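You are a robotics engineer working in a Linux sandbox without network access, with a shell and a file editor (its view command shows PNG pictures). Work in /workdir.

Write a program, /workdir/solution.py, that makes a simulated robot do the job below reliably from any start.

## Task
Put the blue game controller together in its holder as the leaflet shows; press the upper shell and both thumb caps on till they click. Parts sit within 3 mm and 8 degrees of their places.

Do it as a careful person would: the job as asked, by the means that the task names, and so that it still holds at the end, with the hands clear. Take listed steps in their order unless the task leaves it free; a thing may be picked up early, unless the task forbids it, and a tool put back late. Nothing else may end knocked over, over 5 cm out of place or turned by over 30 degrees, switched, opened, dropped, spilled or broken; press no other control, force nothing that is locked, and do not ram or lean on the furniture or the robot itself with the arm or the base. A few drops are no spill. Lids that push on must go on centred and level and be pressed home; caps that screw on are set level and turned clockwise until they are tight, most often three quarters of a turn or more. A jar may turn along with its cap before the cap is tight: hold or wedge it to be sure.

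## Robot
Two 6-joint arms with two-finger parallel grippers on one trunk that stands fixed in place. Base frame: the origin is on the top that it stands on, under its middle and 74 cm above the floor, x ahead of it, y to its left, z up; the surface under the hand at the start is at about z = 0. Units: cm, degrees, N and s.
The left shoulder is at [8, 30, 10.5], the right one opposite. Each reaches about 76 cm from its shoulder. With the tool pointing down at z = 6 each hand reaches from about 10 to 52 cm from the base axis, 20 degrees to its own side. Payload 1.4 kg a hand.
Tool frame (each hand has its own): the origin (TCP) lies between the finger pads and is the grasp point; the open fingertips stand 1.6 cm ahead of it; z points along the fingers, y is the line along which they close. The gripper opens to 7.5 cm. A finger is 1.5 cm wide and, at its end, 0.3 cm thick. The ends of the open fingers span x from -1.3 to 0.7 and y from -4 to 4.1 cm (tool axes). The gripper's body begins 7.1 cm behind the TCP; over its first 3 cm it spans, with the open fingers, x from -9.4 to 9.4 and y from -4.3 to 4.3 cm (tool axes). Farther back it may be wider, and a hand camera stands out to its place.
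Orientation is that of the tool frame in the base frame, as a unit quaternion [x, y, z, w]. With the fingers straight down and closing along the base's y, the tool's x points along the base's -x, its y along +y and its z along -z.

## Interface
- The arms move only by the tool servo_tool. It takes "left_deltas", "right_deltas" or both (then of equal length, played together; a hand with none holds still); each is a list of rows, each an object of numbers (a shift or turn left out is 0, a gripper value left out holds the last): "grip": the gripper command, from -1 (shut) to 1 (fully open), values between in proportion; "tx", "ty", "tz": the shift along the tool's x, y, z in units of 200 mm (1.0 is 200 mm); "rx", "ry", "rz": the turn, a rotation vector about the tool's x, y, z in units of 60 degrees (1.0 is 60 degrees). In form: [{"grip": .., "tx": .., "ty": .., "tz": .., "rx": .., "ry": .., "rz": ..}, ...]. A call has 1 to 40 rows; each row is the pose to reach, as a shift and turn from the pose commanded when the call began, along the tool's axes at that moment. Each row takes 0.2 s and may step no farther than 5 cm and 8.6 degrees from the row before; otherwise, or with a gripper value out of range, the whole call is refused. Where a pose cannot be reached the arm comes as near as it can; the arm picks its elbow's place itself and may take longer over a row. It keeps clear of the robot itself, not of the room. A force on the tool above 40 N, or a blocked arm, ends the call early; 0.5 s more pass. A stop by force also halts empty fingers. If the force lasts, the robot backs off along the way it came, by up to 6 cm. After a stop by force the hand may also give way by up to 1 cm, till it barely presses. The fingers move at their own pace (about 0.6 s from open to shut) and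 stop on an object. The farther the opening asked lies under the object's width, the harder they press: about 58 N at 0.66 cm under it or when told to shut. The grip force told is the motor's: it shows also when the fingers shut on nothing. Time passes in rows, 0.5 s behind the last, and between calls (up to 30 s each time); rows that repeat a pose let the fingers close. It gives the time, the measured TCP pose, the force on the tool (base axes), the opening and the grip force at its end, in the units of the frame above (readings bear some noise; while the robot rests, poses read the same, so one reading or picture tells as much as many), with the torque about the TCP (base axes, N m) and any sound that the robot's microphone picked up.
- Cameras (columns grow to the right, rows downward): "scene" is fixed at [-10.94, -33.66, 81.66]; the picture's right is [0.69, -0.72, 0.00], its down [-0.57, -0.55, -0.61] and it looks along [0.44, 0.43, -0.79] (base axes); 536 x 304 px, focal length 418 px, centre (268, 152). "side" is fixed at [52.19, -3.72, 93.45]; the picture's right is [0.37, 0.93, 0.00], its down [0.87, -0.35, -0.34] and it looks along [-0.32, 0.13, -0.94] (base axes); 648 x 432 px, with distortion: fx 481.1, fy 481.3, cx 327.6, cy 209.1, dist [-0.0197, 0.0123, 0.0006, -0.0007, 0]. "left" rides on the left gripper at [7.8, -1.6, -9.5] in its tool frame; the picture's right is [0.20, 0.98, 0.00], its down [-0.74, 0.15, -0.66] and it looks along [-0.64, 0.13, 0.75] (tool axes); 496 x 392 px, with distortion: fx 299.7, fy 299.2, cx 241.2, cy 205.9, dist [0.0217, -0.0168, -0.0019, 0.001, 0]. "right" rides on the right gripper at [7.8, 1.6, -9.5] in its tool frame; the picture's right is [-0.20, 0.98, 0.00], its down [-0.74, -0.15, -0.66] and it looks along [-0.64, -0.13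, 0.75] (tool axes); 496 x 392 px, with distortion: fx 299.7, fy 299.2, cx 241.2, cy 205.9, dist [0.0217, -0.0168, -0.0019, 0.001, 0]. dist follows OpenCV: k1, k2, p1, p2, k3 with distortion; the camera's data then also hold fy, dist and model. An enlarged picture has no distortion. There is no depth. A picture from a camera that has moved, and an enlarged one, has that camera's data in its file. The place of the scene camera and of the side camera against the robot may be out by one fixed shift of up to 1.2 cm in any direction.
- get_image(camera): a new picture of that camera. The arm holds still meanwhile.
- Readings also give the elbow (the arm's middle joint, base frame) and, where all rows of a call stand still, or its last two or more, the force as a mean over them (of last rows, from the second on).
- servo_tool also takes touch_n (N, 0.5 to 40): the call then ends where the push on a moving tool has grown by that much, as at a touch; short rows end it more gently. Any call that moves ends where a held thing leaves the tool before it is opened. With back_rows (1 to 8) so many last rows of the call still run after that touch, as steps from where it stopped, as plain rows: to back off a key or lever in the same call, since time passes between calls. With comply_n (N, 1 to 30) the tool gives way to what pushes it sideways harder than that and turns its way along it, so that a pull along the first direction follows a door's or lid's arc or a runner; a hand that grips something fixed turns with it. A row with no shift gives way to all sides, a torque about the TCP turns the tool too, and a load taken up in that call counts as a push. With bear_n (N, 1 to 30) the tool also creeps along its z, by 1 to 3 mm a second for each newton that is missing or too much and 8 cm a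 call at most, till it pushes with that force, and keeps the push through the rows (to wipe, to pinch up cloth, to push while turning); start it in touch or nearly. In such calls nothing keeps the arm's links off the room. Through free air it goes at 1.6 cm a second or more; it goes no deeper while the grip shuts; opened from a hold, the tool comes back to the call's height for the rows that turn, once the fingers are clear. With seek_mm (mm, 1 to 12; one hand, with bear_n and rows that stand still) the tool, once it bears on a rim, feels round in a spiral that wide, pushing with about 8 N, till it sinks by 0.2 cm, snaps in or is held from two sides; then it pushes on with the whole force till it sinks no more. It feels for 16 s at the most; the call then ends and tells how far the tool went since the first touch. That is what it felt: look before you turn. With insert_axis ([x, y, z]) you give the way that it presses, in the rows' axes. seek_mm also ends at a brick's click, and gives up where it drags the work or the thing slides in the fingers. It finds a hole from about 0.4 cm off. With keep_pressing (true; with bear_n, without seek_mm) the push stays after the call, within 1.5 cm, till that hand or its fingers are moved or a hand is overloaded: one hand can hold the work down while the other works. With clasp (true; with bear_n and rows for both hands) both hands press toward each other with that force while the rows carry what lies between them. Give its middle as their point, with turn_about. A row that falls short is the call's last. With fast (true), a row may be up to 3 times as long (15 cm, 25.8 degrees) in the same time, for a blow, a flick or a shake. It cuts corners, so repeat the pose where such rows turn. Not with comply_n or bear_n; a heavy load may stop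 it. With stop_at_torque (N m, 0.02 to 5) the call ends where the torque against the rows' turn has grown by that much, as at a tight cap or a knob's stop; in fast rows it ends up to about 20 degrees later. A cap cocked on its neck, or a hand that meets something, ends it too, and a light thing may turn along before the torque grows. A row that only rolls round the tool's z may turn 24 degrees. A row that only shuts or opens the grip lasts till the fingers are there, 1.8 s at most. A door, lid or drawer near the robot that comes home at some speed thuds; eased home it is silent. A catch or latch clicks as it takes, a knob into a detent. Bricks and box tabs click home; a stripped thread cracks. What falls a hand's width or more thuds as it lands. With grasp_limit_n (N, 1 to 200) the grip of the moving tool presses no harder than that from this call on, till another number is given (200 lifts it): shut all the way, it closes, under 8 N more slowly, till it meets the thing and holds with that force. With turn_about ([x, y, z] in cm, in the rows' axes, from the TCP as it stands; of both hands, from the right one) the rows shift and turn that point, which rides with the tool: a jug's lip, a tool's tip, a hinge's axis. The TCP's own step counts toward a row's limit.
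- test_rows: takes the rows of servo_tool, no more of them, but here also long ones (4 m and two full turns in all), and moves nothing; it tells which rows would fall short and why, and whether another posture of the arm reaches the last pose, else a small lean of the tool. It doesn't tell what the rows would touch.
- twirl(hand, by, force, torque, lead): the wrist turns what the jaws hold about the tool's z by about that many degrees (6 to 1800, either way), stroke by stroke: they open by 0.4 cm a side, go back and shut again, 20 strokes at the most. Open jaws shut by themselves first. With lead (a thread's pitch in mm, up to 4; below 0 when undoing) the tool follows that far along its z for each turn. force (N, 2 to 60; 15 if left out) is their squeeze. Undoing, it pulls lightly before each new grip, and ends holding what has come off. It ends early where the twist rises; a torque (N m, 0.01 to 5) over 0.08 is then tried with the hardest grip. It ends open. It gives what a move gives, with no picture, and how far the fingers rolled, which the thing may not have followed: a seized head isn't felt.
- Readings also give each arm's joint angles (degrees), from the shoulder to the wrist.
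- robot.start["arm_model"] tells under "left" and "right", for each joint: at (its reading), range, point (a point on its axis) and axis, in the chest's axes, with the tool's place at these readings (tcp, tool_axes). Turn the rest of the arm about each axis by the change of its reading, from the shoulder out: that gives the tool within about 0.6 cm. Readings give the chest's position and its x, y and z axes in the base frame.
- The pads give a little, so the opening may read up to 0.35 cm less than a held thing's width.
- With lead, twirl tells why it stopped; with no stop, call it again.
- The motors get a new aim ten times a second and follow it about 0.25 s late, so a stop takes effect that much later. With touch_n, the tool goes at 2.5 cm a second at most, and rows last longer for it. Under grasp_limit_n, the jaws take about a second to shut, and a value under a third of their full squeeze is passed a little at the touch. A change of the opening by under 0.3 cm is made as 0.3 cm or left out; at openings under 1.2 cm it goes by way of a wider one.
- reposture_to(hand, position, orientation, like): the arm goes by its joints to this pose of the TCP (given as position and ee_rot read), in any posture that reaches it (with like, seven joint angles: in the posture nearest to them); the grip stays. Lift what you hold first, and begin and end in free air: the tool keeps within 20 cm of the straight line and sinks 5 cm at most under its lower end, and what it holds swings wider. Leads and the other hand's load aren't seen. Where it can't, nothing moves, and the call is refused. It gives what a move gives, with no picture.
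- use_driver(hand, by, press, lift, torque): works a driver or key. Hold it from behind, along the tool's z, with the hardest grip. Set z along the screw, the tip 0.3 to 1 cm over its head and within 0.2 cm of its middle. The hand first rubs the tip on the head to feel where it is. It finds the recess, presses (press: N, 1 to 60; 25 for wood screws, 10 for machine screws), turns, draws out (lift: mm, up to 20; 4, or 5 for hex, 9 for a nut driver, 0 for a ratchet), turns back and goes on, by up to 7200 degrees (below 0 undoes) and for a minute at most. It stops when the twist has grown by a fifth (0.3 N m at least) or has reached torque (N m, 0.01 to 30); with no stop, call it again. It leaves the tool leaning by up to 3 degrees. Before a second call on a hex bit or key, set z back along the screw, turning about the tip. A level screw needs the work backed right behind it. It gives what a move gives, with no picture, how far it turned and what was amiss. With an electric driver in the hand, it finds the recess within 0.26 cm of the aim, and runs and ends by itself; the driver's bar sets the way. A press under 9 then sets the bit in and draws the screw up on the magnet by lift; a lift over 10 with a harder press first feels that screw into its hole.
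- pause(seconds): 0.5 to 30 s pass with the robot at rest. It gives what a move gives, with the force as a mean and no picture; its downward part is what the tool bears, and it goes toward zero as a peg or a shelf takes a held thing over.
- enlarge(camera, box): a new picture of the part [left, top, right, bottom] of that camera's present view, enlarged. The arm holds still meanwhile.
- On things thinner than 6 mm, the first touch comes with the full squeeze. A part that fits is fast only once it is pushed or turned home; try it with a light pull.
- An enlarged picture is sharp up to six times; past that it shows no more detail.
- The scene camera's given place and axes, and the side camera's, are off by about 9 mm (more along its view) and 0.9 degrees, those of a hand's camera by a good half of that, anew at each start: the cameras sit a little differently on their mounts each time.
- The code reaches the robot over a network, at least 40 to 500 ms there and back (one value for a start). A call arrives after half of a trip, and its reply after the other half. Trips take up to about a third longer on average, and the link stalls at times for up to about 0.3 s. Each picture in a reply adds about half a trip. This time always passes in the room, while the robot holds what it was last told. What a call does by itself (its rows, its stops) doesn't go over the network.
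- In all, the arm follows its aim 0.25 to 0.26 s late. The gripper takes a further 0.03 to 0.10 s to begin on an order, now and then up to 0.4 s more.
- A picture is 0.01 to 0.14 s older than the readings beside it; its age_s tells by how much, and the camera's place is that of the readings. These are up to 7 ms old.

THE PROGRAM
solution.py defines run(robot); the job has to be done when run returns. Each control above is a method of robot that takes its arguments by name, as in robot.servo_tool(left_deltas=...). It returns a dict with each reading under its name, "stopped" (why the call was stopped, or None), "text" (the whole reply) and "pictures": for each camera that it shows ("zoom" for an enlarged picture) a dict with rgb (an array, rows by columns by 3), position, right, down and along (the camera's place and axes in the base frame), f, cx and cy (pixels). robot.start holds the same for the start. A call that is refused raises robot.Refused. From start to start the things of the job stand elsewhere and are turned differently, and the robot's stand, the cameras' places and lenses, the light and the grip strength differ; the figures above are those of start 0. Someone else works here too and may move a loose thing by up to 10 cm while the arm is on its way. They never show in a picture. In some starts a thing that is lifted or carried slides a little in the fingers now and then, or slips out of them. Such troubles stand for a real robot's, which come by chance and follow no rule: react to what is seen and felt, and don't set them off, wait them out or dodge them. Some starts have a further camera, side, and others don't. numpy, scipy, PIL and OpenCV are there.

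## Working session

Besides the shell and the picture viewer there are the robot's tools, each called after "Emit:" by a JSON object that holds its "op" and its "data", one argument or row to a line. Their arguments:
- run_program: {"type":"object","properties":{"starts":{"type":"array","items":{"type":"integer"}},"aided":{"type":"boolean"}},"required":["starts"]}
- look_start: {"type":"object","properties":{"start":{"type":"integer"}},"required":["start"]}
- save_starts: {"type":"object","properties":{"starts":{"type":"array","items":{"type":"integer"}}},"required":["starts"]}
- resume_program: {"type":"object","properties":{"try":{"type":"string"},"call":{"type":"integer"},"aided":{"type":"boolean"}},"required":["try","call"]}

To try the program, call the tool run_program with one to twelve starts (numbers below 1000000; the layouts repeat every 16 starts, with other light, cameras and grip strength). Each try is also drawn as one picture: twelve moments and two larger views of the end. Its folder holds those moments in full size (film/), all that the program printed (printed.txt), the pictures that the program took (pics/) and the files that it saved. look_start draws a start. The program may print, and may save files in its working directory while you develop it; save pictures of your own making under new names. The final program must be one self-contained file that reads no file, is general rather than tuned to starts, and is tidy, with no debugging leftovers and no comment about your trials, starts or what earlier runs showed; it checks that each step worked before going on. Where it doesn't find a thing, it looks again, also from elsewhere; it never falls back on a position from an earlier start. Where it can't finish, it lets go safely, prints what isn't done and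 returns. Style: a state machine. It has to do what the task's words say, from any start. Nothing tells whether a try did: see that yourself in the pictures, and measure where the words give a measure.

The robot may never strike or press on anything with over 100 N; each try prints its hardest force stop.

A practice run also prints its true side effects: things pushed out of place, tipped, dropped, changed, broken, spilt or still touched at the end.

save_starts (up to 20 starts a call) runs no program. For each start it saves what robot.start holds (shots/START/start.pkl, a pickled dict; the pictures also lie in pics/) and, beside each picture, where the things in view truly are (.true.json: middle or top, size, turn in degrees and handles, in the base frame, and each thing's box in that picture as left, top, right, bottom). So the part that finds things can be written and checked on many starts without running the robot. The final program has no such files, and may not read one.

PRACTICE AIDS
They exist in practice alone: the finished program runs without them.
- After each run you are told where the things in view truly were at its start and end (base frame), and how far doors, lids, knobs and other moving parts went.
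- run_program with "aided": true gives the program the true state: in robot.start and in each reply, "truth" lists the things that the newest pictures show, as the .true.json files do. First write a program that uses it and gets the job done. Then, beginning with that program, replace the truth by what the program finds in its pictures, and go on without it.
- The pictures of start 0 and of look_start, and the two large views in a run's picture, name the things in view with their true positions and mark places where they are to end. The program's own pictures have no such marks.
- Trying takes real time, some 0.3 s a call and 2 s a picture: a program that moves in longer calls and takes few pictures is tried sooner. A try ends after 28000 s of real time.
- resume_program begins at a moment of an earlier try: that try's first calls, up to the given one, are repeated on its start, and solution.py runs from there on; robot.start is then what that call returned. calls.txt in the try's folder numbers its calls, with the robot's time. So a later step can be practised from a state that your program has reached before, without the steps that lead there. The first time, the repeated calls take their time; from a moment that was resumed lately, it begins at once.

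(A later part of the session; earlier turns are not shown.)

```bash
cd /workdir; wc -l src/*.py; ls runs | tail -15
```

```text
    80 src/a_head.py
   109 src/b_mesh.py
   119 src/c_models.py
   265 src/d_fit.py
   267 src/e_arm.py
   179 src/f_room.py
   148 src/g_parts.py
   332 src/h_bench.py
   184 src/i_plan.py
   569 src/j_job.py
  2252 total
049_start104
050_start17
051_start54
052_start112
052_start113
052_start114
052_start115
052_start116
052_start117
052_start119
052_start122
052_start124
052_start125
052_start126
052_start127
```

```bash
cd /workdir; cat src/h_bench.py
```

```text
# ---------------------------------------------------------------- the bench and what lies on it

CELL, CLUTTER_HEIGHT = 0.5, 3.2
CELLS = np.stack(np.meshgrid(np.arange(-10, 72, CELL), np.arange(-55, 90, CELL), [0.0], indexing="ij"), -1)[:, :, 0]
EMPTY_HOLDER = joined([(PLATE, np.eye(4)), (LOWER_SHELL, np.eye(4))])
FACING_YAW = -90.0


def at_cells(grid, points):
    index = np.round((points[..., :2] - CELLS[0, 0, :2]) / CELL).astype(int)
    return grid[tuple(np.moveaxis(np.clip(index, 0, np.array(grid.shape) - 1), -1, 0))]


def in_sight(view, cells, solids, slant):
    """Which cells a view shows, at less than `slant` degrees from straight above."""
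    pixels, depth = view.project(cells)
    eye = view.pose[:3, 3]
    shown = view.holds(pixels, 4) & (depth > 1)
    shown &= np.linalg.norm(cells[..., :2] - eye[:2], axis=-1) < eye[2] * np.tan(np.radians(slant))
    for solid in solids:
        shown[shown] = ~solid.hides(eye, cells[shown], 0.4)
    return shown


class TopView:
    """A view laid out on the table's cells, with its colours told against the table's."""

    def __init__(self, view, shown):
        colours = opponent(view.sample(view.project(CELLS)[0]))
        greenest = np.quantile(colours[shown, 1], 0.6)
        table = np.median(colours[shown & (colours[..., 1] <= greenest)], axis=0)
        light, red, yellow = np.moveaxis(colours - table, -1, 0)
        self.view, self.shown = view, shown
        grey = (red > 0.08) & (yellow > -0.3)
        self.tints = {"warm": (red > 0.25) & (yellow > 0.3), "blue": yellow < -0.3,
                      "green": (red < -0.11) & (yellow > -0.2), "light": grey & (light > 0.15),
                      "dark": grey & (light < -0.22) & (yellow < 0.2)}
        self.bare = (np.hypot(red, yellow) < 0.11) & (light < 0.3) & ~self.tints["dark"]

    def blobs(self, tint, height):
        """Middle, area and length of each patch of a tint, for things of about this height."""
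        mask = ndimage.binary_closing(self.tints[tint] & self.shown, np.ones((3, 3)))
        labels, count = ndimage.label(mask, np.ones((3, 3)))
        for label in range(1, count + 1):
            cells = CELLS[labels == label]
            middle = self.view.on_plane(self.view.project(cells.mean(0))[0], height)[0]
            yield middle, len(cells) * CELL ** 2, 2 * np.linalg.norm(cells - cells.mean(0), axis=1).max()


class Clutter:
    """The cells on which something stands, as one obstacle."""

    def __init__(self, taken):
        self.distance = ndimage.distance_transform_edt(~taken) * CELL

    def gaps(self, points):
        return np.maximum(at_cells(self.distance, points), points[..., 2] - CLUTTER_HEIGHT)


class Bench:
    """What is known about the holder, the parts and the table round them."""

    def __init__(self, link):
        self.left, self.right = Hand(link, "left"), Hand(link, "right")
        self.cameras = [Camera(link, name) for name in ("scene", "side") if name in link.start["pictures"]]
        self.parts = controller_parts()
        self.shell, self.built = self.parts[0], {"lower shell"}
        self.free, self.taken = np.zeros((2, *CELLS.shape[:2]), bool)
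        self.holder = self.leaflet = self.relief = self.furniture = self.table = None

    # ------------------------------------------------ the holder

    def find_holder(self, camera):
        """Look for the lower shell on its plate."""
        view = camera.look()
        shown = in_sight(view, CELLS, [], 72) & (np.abs(CELLS[..., 0] - 30) < 25) & (np.abs(CELLS[..., 1] - 10) < 50)
        if shown.sum() < 400:
            return False
        yaws = FACING_YAW + np.arange(-30, 31, 5)
        fits = [best_fit(camera.look(middle, 28), EMPTY_HOLDER, [flat(*middle[:2], 0, yaw) for yaw in yaws],
                         3.0, (1, 1, *camera.doubt, 6), camera.in_front())
                for middle, area, _ in TopView(view, shown).blobs("blue", RIM) if area > 30]
        best = max(fits, key=lambda fit: fit.score, default=None)
        if best is not None and best.score > 0.3:
            self.put_holder(flat(*best.pose[:2, 3], 0, yaw_of(best.pose)))
        return self.holder is not None

    def put_holder(self, T):
        self.holder, self.furniture = T, furniture(T, self.leaflet)
        local = apply(inv(T), CELLS)
        self.table = (local[..., 0] > -31.5) & (np.abs(local[..., 1] + 3) < 40)
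        self.table &= np.all([solid.gaps(CELLS) > 0 for solid in self.furniture], axis=0)
        self.relief = Relief(self.assembly()[0], T)

    def find_leaflet(self, hand):
        """See how the leaflet stands behind the holder."""
        guesses = [self.holder @ flat(0, LEAFLET_SETBACK, 0, yaw) for yaw in range(-6, 7, 2)]
        fit = best_fit(hand.look(), leaflet_mesh(), guesses, 6.0, (2, 2, 0.2, 1, 1, 3), hand.in_front())
        if fit.score > 0.45 and fit.doubt[:2].max() < 0.6:
            self.leaflet = flat(*fit.pose[:2, 3], 0, yaw_of(fit.pose))
            self.put_holder(self.holder)

    def set_built(self, part, built):
        """Note whether a part is in its seat.  The lower shell takes along what is built into it."""
        self.built = self.built | {part.name} if built else self.built - {part.name}
        self.relief, part.pose = Relief(self.assembly()[0], self.holder), None
        self.shell.mesh = shell_with(self.contents())

    def contents(self):
        return [part for part in self.parts[1:] if part.name in self.built]

    def exposed(self):
        """The built parts that nothing covers or holds fast: the lower shell, then the others from the top down."""
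        inside = [part for part in self.contents()[::-1] if part.name != "battery" or "board" not in self.built]
        if "lower shell" not in self.built:
            return []
        return [self.shell] if "upper shell" in self.built else [self.shell, *inside]

    def overlook(self, yaw):
        """A tool pose from which the hand camera shows the whole holder."""
        return self.holder @ flat(0, 0, 13, yaw - FACING_YAW) @ DOWN

    def over_holder(self, point, margin=0.0):
        return bounds(PLATE, self.holder).gaps(np.r_[point[:2], -2.0]) < margin

    def assembly(self, names=None):
        """The named things in the holder (or else all of them) as one mesh, and the others as placed meshes."""
        things = {"plate": (PLATE, np.eye(4))}
        if "lower shell" in self.built:
            things["lower shell"] = LOWER_SHELL, np.eye(4)
            things.update({part.name: (part.mesh, part.seat) for part in self.contents()})
        names = [name for name in names or () if name in things] or list(things)
        return (joined([things[name] for name in names]),
                [(mesh, self.holder @ T) for name, (mesh, T) in things.items() if name not in names])

    def assembly_height(self):
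        return self.assembly()[0].points[:, 2].max()

    def sight_holder(self, camera, view, radius):
        """Fit the holder, if the view shows it."""
        corners = apply(self.holder, OUTLINE @ np.eye(2, 3))
        if in_sight(view, corners, self.blinds(camera), 66).mean() < 0.5:
            return None
        mesh, front = self.assembly()[0], camera.in_front()
        guess = sweep(view, mesh, [self.holder @ flat(yaw=yaw) for yaw in (-6, -3, 0, 3, 6)], radius, front)
        if not guess:
            return None
        fit = close_fit([view], mesh, guess[0][1], (1, 1, *camera.doubt, 4), front)
        return fit if fit.score > 0.42 else None

    # ------------------------------------------------ the parts

    def blinds(self, camera):
        """Solids that hide the table from a camera."""
        return self.furniture + (gripper_solids(camera.pose, camera.opening) if isinstance(camera, Hand) else [])

    def surroundings(self, camera, view, point):
        """The placed meshes that a view may show round a part at a point."""
        holder = self.assembly()[0], self.holder
        if self.over_holder(point, 0.5):
            return camera.in_front() + [backdrop(view, *holder)]
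        return camera.in_front() + [holder] * int(self.over_holder(point, 5.0))

    def lies_flat(self, part, T, leeway=1.0):
        on_table = T[2, 3] < 0.75 * leeway or not part.broad
        return tilt_of(T) < 5.5 * leeway and on_table and not self.over_holder(apply(T, part.middle))

    @staticmethod
    def slack(camera, part, tilt=None):
        """How far a part may seem to be off.  A small one that stands on the table tells little of the hand's tilt."""
        spin = 0.01 if part.round else 6
        if tilt is not None:
            return 1, 1, 0.1 * tilt, tilt, tilt, spin
        tilts = camera.doubt[1:] if part.broad else np.maximum(camera.doubt[1:] - 1.2, 0.1)
        return 1, 1, camera.doubt[0], *tilts, spin

    def locate(self, camera, view, part, near, radius):
        """Fit a part within a radius of a point: upright, or else leaning on something or tipped over."""
        others, place = self.surroundings(camera, view, near), flat(*near[:2], self.relief.height(near))
        upright = best_fit(view, part.mesh, [place @ T for T in part.upright], radius, self.slack(camera, part), others)
        on_table = not self.over_holder(near)
        if on_table and (upright.likeness > 0.65 or not (part.broad or part.fallen)):
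            return upright
        middle = apply(upright.pose, part.middle)
        guesses = [flat(*middle[:2], place[2, 3]) @ part.resting(upright.pose[:3, :3] @ turn((x, y, 0)))
                   for x, y in itertools.product((-14, 0, 14), repeat=2)]
        slack = self.slack(camera, part, 8)
        fits = [best_fit(view, part.mesh, guesses, 1.0, slack, others)]
        if part.fallen and part.tipped:
            fits.append(best_fit(view, part.mesh, [place @ T for T in part.tipped], radius, slack, others, 5))
        if part.pose is not None and not self.lies_flat(part, part.pose):
            fits.append(best_fit(view, part.mesh, [part.pose], radius / 2, slack, others))
        askew = max(fits, key=lambda fit: fit.likeness)
        better = askew.likeness > upright.likeness + 0.06 * on_table and not self.lies_flat(part, askew.pose)
        return askew if better else upright

    def missing(self):
        """The parts that aren't known to lie anywhere; of two that look alike only the first."""
        unknown = [part for part in self.parts if part.name not in self.built and part.pose is None]
        return [part for k, part in enumerate(unknown) if all(part.mesh is not other.mesh for other in unknown[:k])]

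    def lose(self, part, seen_at=None):
        """Note that a part may now lie anywhere and anyhow."""
        part.pose = seen_at
        for other in self.parts:
            other.fallen |= other.mesh is part.mesh

    def search(self, camera):
        """Look for the missing parts on the table in a camera's view."""
        view = camera.look()
        holder = self.sight_holder(camera, view, 5.0)
        if holder is not None:
            camera.anchor(holder, self.holder)
            view.pose = self.holder @ inv(holder.pose) @ view.pose
        shown = in_sight(view, CELLS, self.blinds(camera) + [bounds(PLATE, self.holder)], 66) & self.table
        if shown.sum() < 200:
            return
        top = TopView(view, shown)
        for tint in top.tints:
            for middle, area, length in top.blobs(tint, 1.0):
                parts = [part for part in self.missing() if part.tint == tint and length < 25
                         and 1 / (1 + part.fallen) <= area / part.areas[0] and area / part.areas[1] <= 1 + part.fallen]
                known = [apply(part.pose, part.middle) for part in self.lying() if part.tint == tint]
                if parts and all(norm(point[:2] - middle[:2]) > 2.0 for point in known):
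                    size = max(norm(part.size) for part in parts)
                    self.identify(camera, parts, middle, 1.0 + max(size / 8, (length - size) / 2))
        self.chart(camera, view)

    def search_holder(self, camera, part, first):
        """Look over the holder bit by bit for a part that has fallen on it, beginning near a point."""
        span = 4.0 if part.broad else 2.5
        spots = apply(self.holder, [(x, y, 1.5) for x in np.linspace(span - 10, 10 - span, round(10 / span))
                                    for y in np.linspace(span - 6.5, 6.5 - span, round(6.5 / span))])
        fits = []
        for spot in sorted(spots, key=lambda spot: norm(spot - first)):
            fit = self.locate(camera, camera.look(spot, norm(part.size) + 2 * span), part, spot, span)
            if part.shown_by(fit) and not self.is_built(part, fit.pose):
                fits.append(fit)
                if fit.likeness > 0.62:
                    break
        if fits:
            self.found(part, max(fits, key=lambda fit: fit.likeness).pose)

    def found(self, part, T):
        """Note where a part lies.  Seen from afar, it may seem to float or to be sunk in the table."""
        low = apply(T, part.outline)[:, 2].min()
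        part.pose = flat(*T[:2, 3], 0, yaw_of(T)) if self.lies_flat(part, T) else raised(T, max(-low, 0.0))

    def is_built(self, part, T):
        """Whether what has been taken for a part is really a like one in its seat."""
        return any(other.name in self.built and other.resembles(part)
                   and norm((apply(self.holder @ other.seat, other.middle) - apply(T, part.middle))[:2]) < 1.2
                   for other in self.parts)

    def identify(self, camera, parts, middle, radius):
        """Take a closer look at a blob that may be one of some parts."""
        view = camera.look(middle, max(norm(part.size) for part in parts) + 2 * radius)
        rivals = [part for part in self.parts if part.name not in self.built
                  and (part in parts or part.resembles(parts[0]) and part.mesh is not parts[0].mesh)]
        fit, part = max(((self.locate(camera, view, part, middle, radius), part) for part in rivals),
                        key=lambda pair: pair[0].likeness)
        if part in parts and part.shown_by(fit):
            self.found(part, fit.pose)

    def lying_on(self, part):
        """A part that lies on top of this one, if any."""
        points = apply(part.pose, part.outline)
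        return next((other for other in self.lying(part)
                     if apply(other.pose, other.outline)[:, 2].mean() > points[:, 2].mean() + 0.5
                     and (bounds(other.mesh, other.pose).gaps(points) < -0.4).mean() > 0.08), None)

    def lying(self, but=None):
        return [part for part in self.parts if part.pose is not None and part is not but]

    # ------------------------------------------------ room on the table

    def things(self, but=None):
        """Solids round the holder and the parts."""
        shell = block(self.holder, (*OUTLINE.min(0), -5), (*OUTLINE.max(0), self.assembly_height()))
        return [bounds(PLATE, self.holder), shell] + [bounds(part.mesh, part.pose) for part in self.lying(but)]

    def chart(self, camera, view, held=()):
        """Note which cells a hand's view shows bare and which taken by things that aren't known."""
        shown = in_sight(view, CELLS, self.blinds(camera) + self.things() + list(held), 58) & self.table
        if isinstance(camera, Hand) and shown.sum() > 200:
            bare = ndimage.binary_closing(TopView(view, shown).bare | ~shown, border_value=1)
            self.free[shown], self.taken[shown] = bare[shown], ~bare[shown]

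    def covered_by(self, part):
        return np.zeros_like(self.free) if part.pose is None else bounds(part.mesh, part.pose).gaps(CELLS) < 1.2

    def room(self, hand, part=None):
        """The obstacles for a hand: the fixed ones, and the loose ones too if it is to handle a part."""
        loose = []
        if part is not None:
            loose = self.things(part)[2:] + [self.relief, Clutter(self.taken & ~self.covered_by(part) | ~self.table)]
        return Room(hand, self.right if hand is self.left else self.left, self.furniture, loose)

    def elbow_room(self, part, free, own_place):
        """For each cell, the distance to the nearest one that isn't free for the part."""
        free = np.where(self.covered_by(part), own_place, free) & self.table
        free &= np.all([thing.gaps(CELLS) > 0 for thing in self.things(part)], axis=0)
        return ndimage.distance_transform_edt(ndimage.binary_closing(free)) * CELL

    def viewpoint(self, unseen):
        """The hand and pose that show the most of the unseen cells, and all the cells that they show."""
        cells, options = CELLS[unseen][::8], []
        for hand in (self.left, self.right):
            room = self.room(hand)
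            for (radius, height, pitch), bearing, roll in itertools.product(
                    ((14, 12, 5), (24, 12, 0), (34, 12, 0), (44, 12, 0), (24, 20, 18), (34, 20, 18)),
                    range(-80, 81, 16), (-105, -70, -35, 0, 35, 70, 105)):
                T = room.waypoint(radius, bearing, 0, height) @ pose(rotation=turn((0, -pitch, 0)) @ turn((0, 0, roll)))
                T = T @ pose(rotation=turn((0, 15 * (abs(roll) > 60), 0)))
                options.append((self.shows(hand, T, cells).sum() * (1.0 if hand is self.left else 0.6), hand, T, room))
        for gain, hand, T, room in sorted(options, key=lambda option: -option[0]):
            if gain > 12 and room.cost(T, FULL_OPENING, 0.0) < 5 and room.route(T, FULL_OPENING):
                return hand, T, self.shows(hand, T, CELLS)
        return None

    def shows(self, hand, T, cells):
        hand.lens.pose = T @ hand.mount
        blinds = self.furniture[:2] + [bounds(LOWER_SHELL, raised(self.holder, 1.0))] + gripper_solids(T, FULL_OPENING)
        return in_sight(hand.lens, cells, blinds, 55)

    def work_area(self, extra=0.0):
        """The cells within reach on which parts may lie: ahead of the robot, from the wall to the next station."""
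        reach = np.min([np.linalg.norm(CELLS[..., :2] - hand.arm.base, axis=-1) for hand in (self.left, self.right)], 0)
        station = (apply(inv(self.holder), CELLS)[..., 0] < 40 + extra) & (CELLS[..., 0] > 8 - extra)
        return self.table & station & (reach > 7) & (reach < 60)
```

```bash
cd /workdir; cat src/j_job.py | sed -n 1,330p
```

```text
# ---------------------------------------------------------------- the state machine

class Job:
    """Each state is a method that does one step, checks it and returns the next state.

    `part` is the next one to be built in, `cover` one that has to make way first, and `grip` the
    pose of the held part in the tool's frame.  `unsettled` tells that something has gone wrong
    at the holder, so that what is built has to be looked over.  `looks` are the ones that are
    left to take in a search which is under way.
    """

    def __init__(self, robot):
        self.link = Link(robot)
        self.bench = Bench(self.link)
        self.hand, self.part = self.bench.left, self.bench.shell
        self.cover = self.move = self.grip = self.looks = None
        self.placed = self.unsettled = False

    def run(self):
        state = self.find_holder
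        while state is not None:
            try:
                state = state()
            except (Setback, ValueError) as setback:
                print(f"{self.part.name}: {setback}")
                self.part.setbacks += 1
                state = self.recover if self.part.setbacks <= 20 else self.give_up

    # ------------------------------------------------ states: finding things

    def find_holder(self):
        bench = self.bench
        for hand in (bench.left, bench.right):
            hand.calibrate()
        for _ in range(3):
            if any(bench.find_holder(camera) for camera in (*bench.cameras, bench.left, bench.right)):
                return self.take_bearings
            for hand in (bench.left, bench.right):
                hand.go(raised(hand.pose, 6))
        print("the holder isn't in sight")
        return self.give_up

    def take_bearings(self):
        """Look at the holder from above, and from now on reckon with the place that the hand sees."""
        bench, hand = self.bench, self.bench.left
        if not any(self.overlook_holder(yaw) for yaw in (0, -40, 40)):
            print("the hand camera doesn't show the holder")
            return self.give_up
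        bench.put_holder(flat(*(hand.read - hand.pose)[:2, 3]) @ bench.holder)
        hand.error[:2] = 0
        hand.set_fingers(0)
        bench.find_leaflet(hand)
        return self.survey

    def survey(self):
        """Look over the whole work area, for the parts and for free room."""
        self.bench.search(self.bench.left)
        for count, hand in enumerate(self.tour(self.bench.work_area(), 8), 1):
            self.bench.search(hand)
            if count >= 3 and not self.bench.missing():
                break
        return self.next_part

    def next_part(self):
        part = next((part for part in self.bench.parts if part.name not in self.bench.built), None)
        if part is None:
            return self.finish
        self.turn_to(part)
        return self.plan

    def search(self):
        """Look on for the part; if it doesn't show, clear away what may cover it."""
        bench, part = self.bench, self.part
        looks, self.looks = self.looks or self.looks_around(self.hand.pose[:3, 3]), None
        for _ in looks:
            if part.pose is not None:
                self.looks = looks
                return self.plan
        covers = [other for other in bench.lying() if other.broad and not other.shifted]
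        self.cover = max(covers, key=lambda other: (other.pose[2, 3], -other.size[0]), default=None)
        if self.cover is None:
            part.setbacks += 5
            bench.lose(part)
            raise Setback("not found")
        return self.plan

    def review(self):
        """See that the parts which are built in still sit in their places."""
        for part in self.bench.exposed():
            self.confirm(part)
        self.unsettled = False
        return self.next_part

    # ------------------------------------------------ states: fetching a part

    def plan(self):
        if self.cover is None or self.cover.pose is None:
            if self.part.pose is None:
                return self.search
            self.cover = self.bench.lying_on(self.part)
        part = self.cover or self.part
        if self.unsettled and part is self.part and not self.bench.over_holder(apply(part.pose, part.middle)):
            return self.review
        self.choose_move(part)
        return self.approach

    def approach(self):
        """Hover over the part, and see that it still lies there and can be taken as planned."""
        bench, part, hand = self.bench, self.move.part, self.move.hand
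        self.travel(hand, self.hovering(self.move.source @ self.move.grasp), self.move.opening)
        if not hand.calibrated:
            hand.calibrate()
        middle = apply(part.pose, part.middle)
        if bench.over_holder(middle):
            self.anchor_at_holder(1.5)
        fit = bench.locate(hand, hand.look(middle, norm(part.size) + 6), part, middle, 3.0)
        if not part.shown_by(fit) or bench.is_built(part, fit.pose):
            part.pose = None
            part.false_places.append(middle)
            part.failed_grasps += [self.move.source @ self.move.grasp] * part.fallen
            raise Setback(f"the {part.name} isn't where it was seen")
        self.looks = None
        self.take_note(fit)
        astray = (middle - apply(part.pose, part.middle)) * (1, 1, 0)
        if norm(astray) < 2.5 and not bench.over_holder(middle):
            hand.shift(astray / 2)
            part.pose = pose(astray / 2) @ part.pose
        part.approaches += 1
        bench.chart(hand, hand.look())
        if bench.lying_on(part) is not None:
            self.cover = bench.lying_on(part)
            return self.plan
        self.choose_move(part)
        if not self.move.at_hand():
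            return self.approach
        if not hand.reaches(self.move.source @ self.move.grasp):
            part.failed_grasps.append(self.move.source @ self.move.grasp)
            return self.plan
        return self.come_down

    def come_down(self):
        """Lower the fingers round the part in stages, with a look after each."""
        bench, hand, move, part = self.bench, self.hand, self.move, self.move.part
        part.pose = move.source
        tips = lowest_tip(part.pose @ move.grasp, move.opening)
        top = apply(part.pose, part.outline)[:, 2].max()
        for rise in (max(top + 1.5, HOVER - 1) - tips, top + 0.6 - tips, 0.1):
            self.check(hand.go(backed(part.pose @ move.grasp, rise), move.opening, pace=3.0 if rise > 1.5 else 1.0))
            middle = apply(part.pose, part.middle)
            view = hand.look(middle, norm(part.size) + 1)
            slack = bench.slack(hand, part, None if bench.lies_flat(part, part.pose) else 3)
            fit = close_fit([view], part.mesh, part.pose, slack, bench.surroundings(hand, view, middle), 0.6)
            if fit.score < 0.25:
                part.pose = None
                raise Setback(f"the {part.name} has gone from under the hand")
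            self.take_note(fit)
        self.check(hand.settle(part.pose @ move.grasp))
        return self.grasp if move.pull is None else self.rake

    def rake(self):
        """Draw the part over the table."""
        hand, move, start = self.hand, self.move, self.hand.put_right(self.hand.aim)
        hand.go(pose(move.pull) @ start, pace=0.6, gain=0.0)
        move.part.pose = pose(0.85 * (hand.pose - start)[:3, 3] * (1, 1, 0)) @ move.part.pose
        hand.go(pose(0.92 * move.pull) @ start, gain=0.0)
        self.withdraw()
        return self.plan

    def grasp(self):
        """Shut the fingers and lift the part."""
        hand, move, part = self.hand, self.move, self.move.part
        hand.set_fingers(0, grasp_limit_n=12 if part.soft else 30)
        self.grip = move.hold.squared(inv(hand.pose) @ part.pose)
        part.pose, part.approaches = None, 0
        if not (self.holding() and self.fit_held([self.view_of_held()], shift=(0.2, 0.2, 0.06))):
            part.failed_grasps.append(move.source @ move.grasp)
            self.let_go(move.opening)
            self.bench.lose(part)
            raise Setback(f"the fingers didn't get hold of the {part.name}")
        self.check(hand.go(self.hovering(hand.pose), pace=1.5, gain=0.0))
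        self.check_hold()
        return self.carry if move.spot is None else self.set_aside

    def set_aside(self):
        """Set the part down on a free spot."""
        bench, hand, move, part = self.bench, self.hand, self.move, self.move.part
        for _ in range(3):
            self.travel(hand, self.hovering(move.spot @ inv(self.grip)))
            self.check_hold()
            held = block(hand.pose @ self.grip, part.mesh.points.min(0), part.mesh.points.max(0))
            bench.chart(hand, hand.look(), [held])
            free = at_cells(bench.taken, apply(move.spot, part.outline)).mean() < 0.1
            if free or not Planner(bench, part).relay([move]):
                break
        self.fit_held([self.view_of_held()])
        goal = move.spot @ inv(self.grip)
        goal = raised(goal, max(0.2 - lowest_tip(goal, 0), 0))
        self.check(hand.settle(raised(goal, 1.0), within=0.15))
        hand.go(raised(goal, -0.45), pace=0.3, gain=0.0)
        self.check_hold()
        rotation = move.spot[:3, :3] if tilt_of(move.spot) > TIPPED else turn((0, 0, yaw_of(move.spot)))
        part.pose = flat(*self.held_middle()[:2]) @ part.resting(rotation)
        part.shifted, self.cover = True, None
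        self.let_go(move.opening)
        return self.plan

    # ------------------------------------------------ states: seating a part

    def carry(self):
        self.travel(self.hand, self.hovering(self.over_seat(0)))
        self.measure()
        return self.insert

    def insert(self):
        """Line the part up just over its seat and lower it; where it catches, try again."""
        hand, part = self.hand, self.part
        hover = part.entry + 0.3
        self.check(hand.go(self.over_seat(hover + 0.3), pace=1.0))
        for gain in (0.9, 0.7, 0.5, 0.5):
            self.check(hand.go(self.over_seat(hover), gain=gain))
            miss = self.measure()
            if gain < 0.9 and norm(miss[:2]) < 0.08 and norm(miss[3:]) < 1.0:
                break
        gain = 0.4
        for attempt in range(12):
            aside = flat(yaw=137 * attempt) @ flat(0.02 * max(attempt - 3, 0))
            hand.go(pose(aside[:3, 3]) @ self.over_seat(hover), gain=gain)
            hand.go(pose(aside[:3, 3]) @ self.over_seat(part.home - 0.62), pace=0.4, gain=0.0)
            if self.link.clicks:
                return self.release
            miss = self.measure()
            if miss[2] < part.home and norm(miss[:2]) < 0.24:
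                return self.release
            gain = np.array([0.5, 0.5, 0, 0, 0, 0.5])
        raise Setback("it doesn't go into its seat")

    def release(self):
        self.hand.go(self.over_seat(0.1), gain=0.0)
        self.let_go(self.move.hold.width + 0.6)
        self.placed, self.part.pressings = True, 0
        return self.inspect

    def inspect(self):
        """See that the part sits in its place, and that it has clicked if it should."""
        bench, part = self.bench, self.part
        clicked = bool(part.presses and self.link.clicks)
        seated, seen_at = self.examine(part)
        if not (seated or clicked):
            self.placed = False
            bench.lose(part, seen_at)
            raise Setback("it isn't in its place")
        if clicked or not part.presses:
            bench.set_built(part, True)
            self.unsettled |= any(later.name in bench.built for later in bench.parts[bench.parts.index(part) + 1:])
            return self.review if self.unsettled else self.next_part
        if part.pressings <= len(part.presses):
            return self.press
        self.placed, part.pose = False, self.seat(part)
        raise Setback("it doesn't click")

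    def press(self):
        """Press the part from above with the fingertips, harder and harder until it clicks."""
        hand, part = self.hand, self.part
        hold, touch = self.easiest(part, part.presses[part.pressings % len(part.presses)])
        part.pressings += 1
        if angle_between(hand.pose, touch) > 20:
            self.travel(hand, raised(touch, 3.0))
            self.sight_seat(part)
        hand.set_fingers(hold.width, grasp_limit_n=20)
        self.check(hand.settle(raised(touch, 0.7), pace=1.0))
        hand.go(touch, pace=0.3, gain=0.0)
        start, joints = hand.put_right(hand.aim), hand.joints
        for force in np.r_[3:30:3, 30:44]:
            if self.link.clicks or hand.go(nudged(start, hand.arm.lead(joints, (0, 0, -force))), pace=0.25, gain=0.0):
                break
        hand.go(start, pace=0.5, gain=0.0)
        hand.go(self.hovering(raised(touch, 2.0)), pace=1.0, gain=0.0)
        return self.inspect

    # ------------------------------------------------ states: setbacks and the end

    def recover(self):
        """After a setback: get the hand clear, and go on from what there is."""
        bench, hand, move = self.bench, self.hand, self.move
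        if bench.relief is None or move is None:
            return self.find_holder
        self.unsettled |= bench.over_holder(hand.pose[:3, 3], 4.0)
        if self.grip is not None and self.link.clicks and move.part.presses:
            return self.release
        if self.grip is not None:
            hand.set_fingers(0)
            if self.holding():
                hand.go(self.hovering(hand.pose), pace=1.0, gain=0.0)
                if not Planner(bench, move.part).relay([move]):
                    move.spot = move.source
                return self.set_aside
            print(f"{move.part.name}: slipped out of the fingers")
            self.grip = None
            bench.lose(move.part)
        elif move.part.pose is not None and move.at_hand():
            move.part.failed_grasps.append(move.source @ move.grasp)
        self.withdraw()
        return self.inspect if self.placed else self.plan

    def give_up(self):
        """Put down what is held, and tell what isn't done."""
        hand = self.hand
        with contextlib.suppress(Setback, ValueError):
            if self.grip is not None:
                if self.holding():
                    self.travel(hand, self.hovering(self.move.source @ self.move.grasp))
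                    hand.go(self.move.source @ self.move.grasp, pace=0.5, touch_n=8)
                self.let_go(self.move.opening)
            if self.move is not None:
                self.withdraw()
        print("not done:", ", ".join(part.name for part in self.bench.parts if part.name not in self.bench.built))
        return None

    def finish(self):
        self.confirm(self.bench.shell)
        with contextlib.suppress(Setback):
            self.travel(self.hand, self.hand.home, FULL_OPENING)
        print("the controller is assembled")
        return None

    # ------------------------------------------------ moving

    def turn_to(self, part):
        self.part, self.placed, self.looks, self.link.clicks = part, False, None, 0
```

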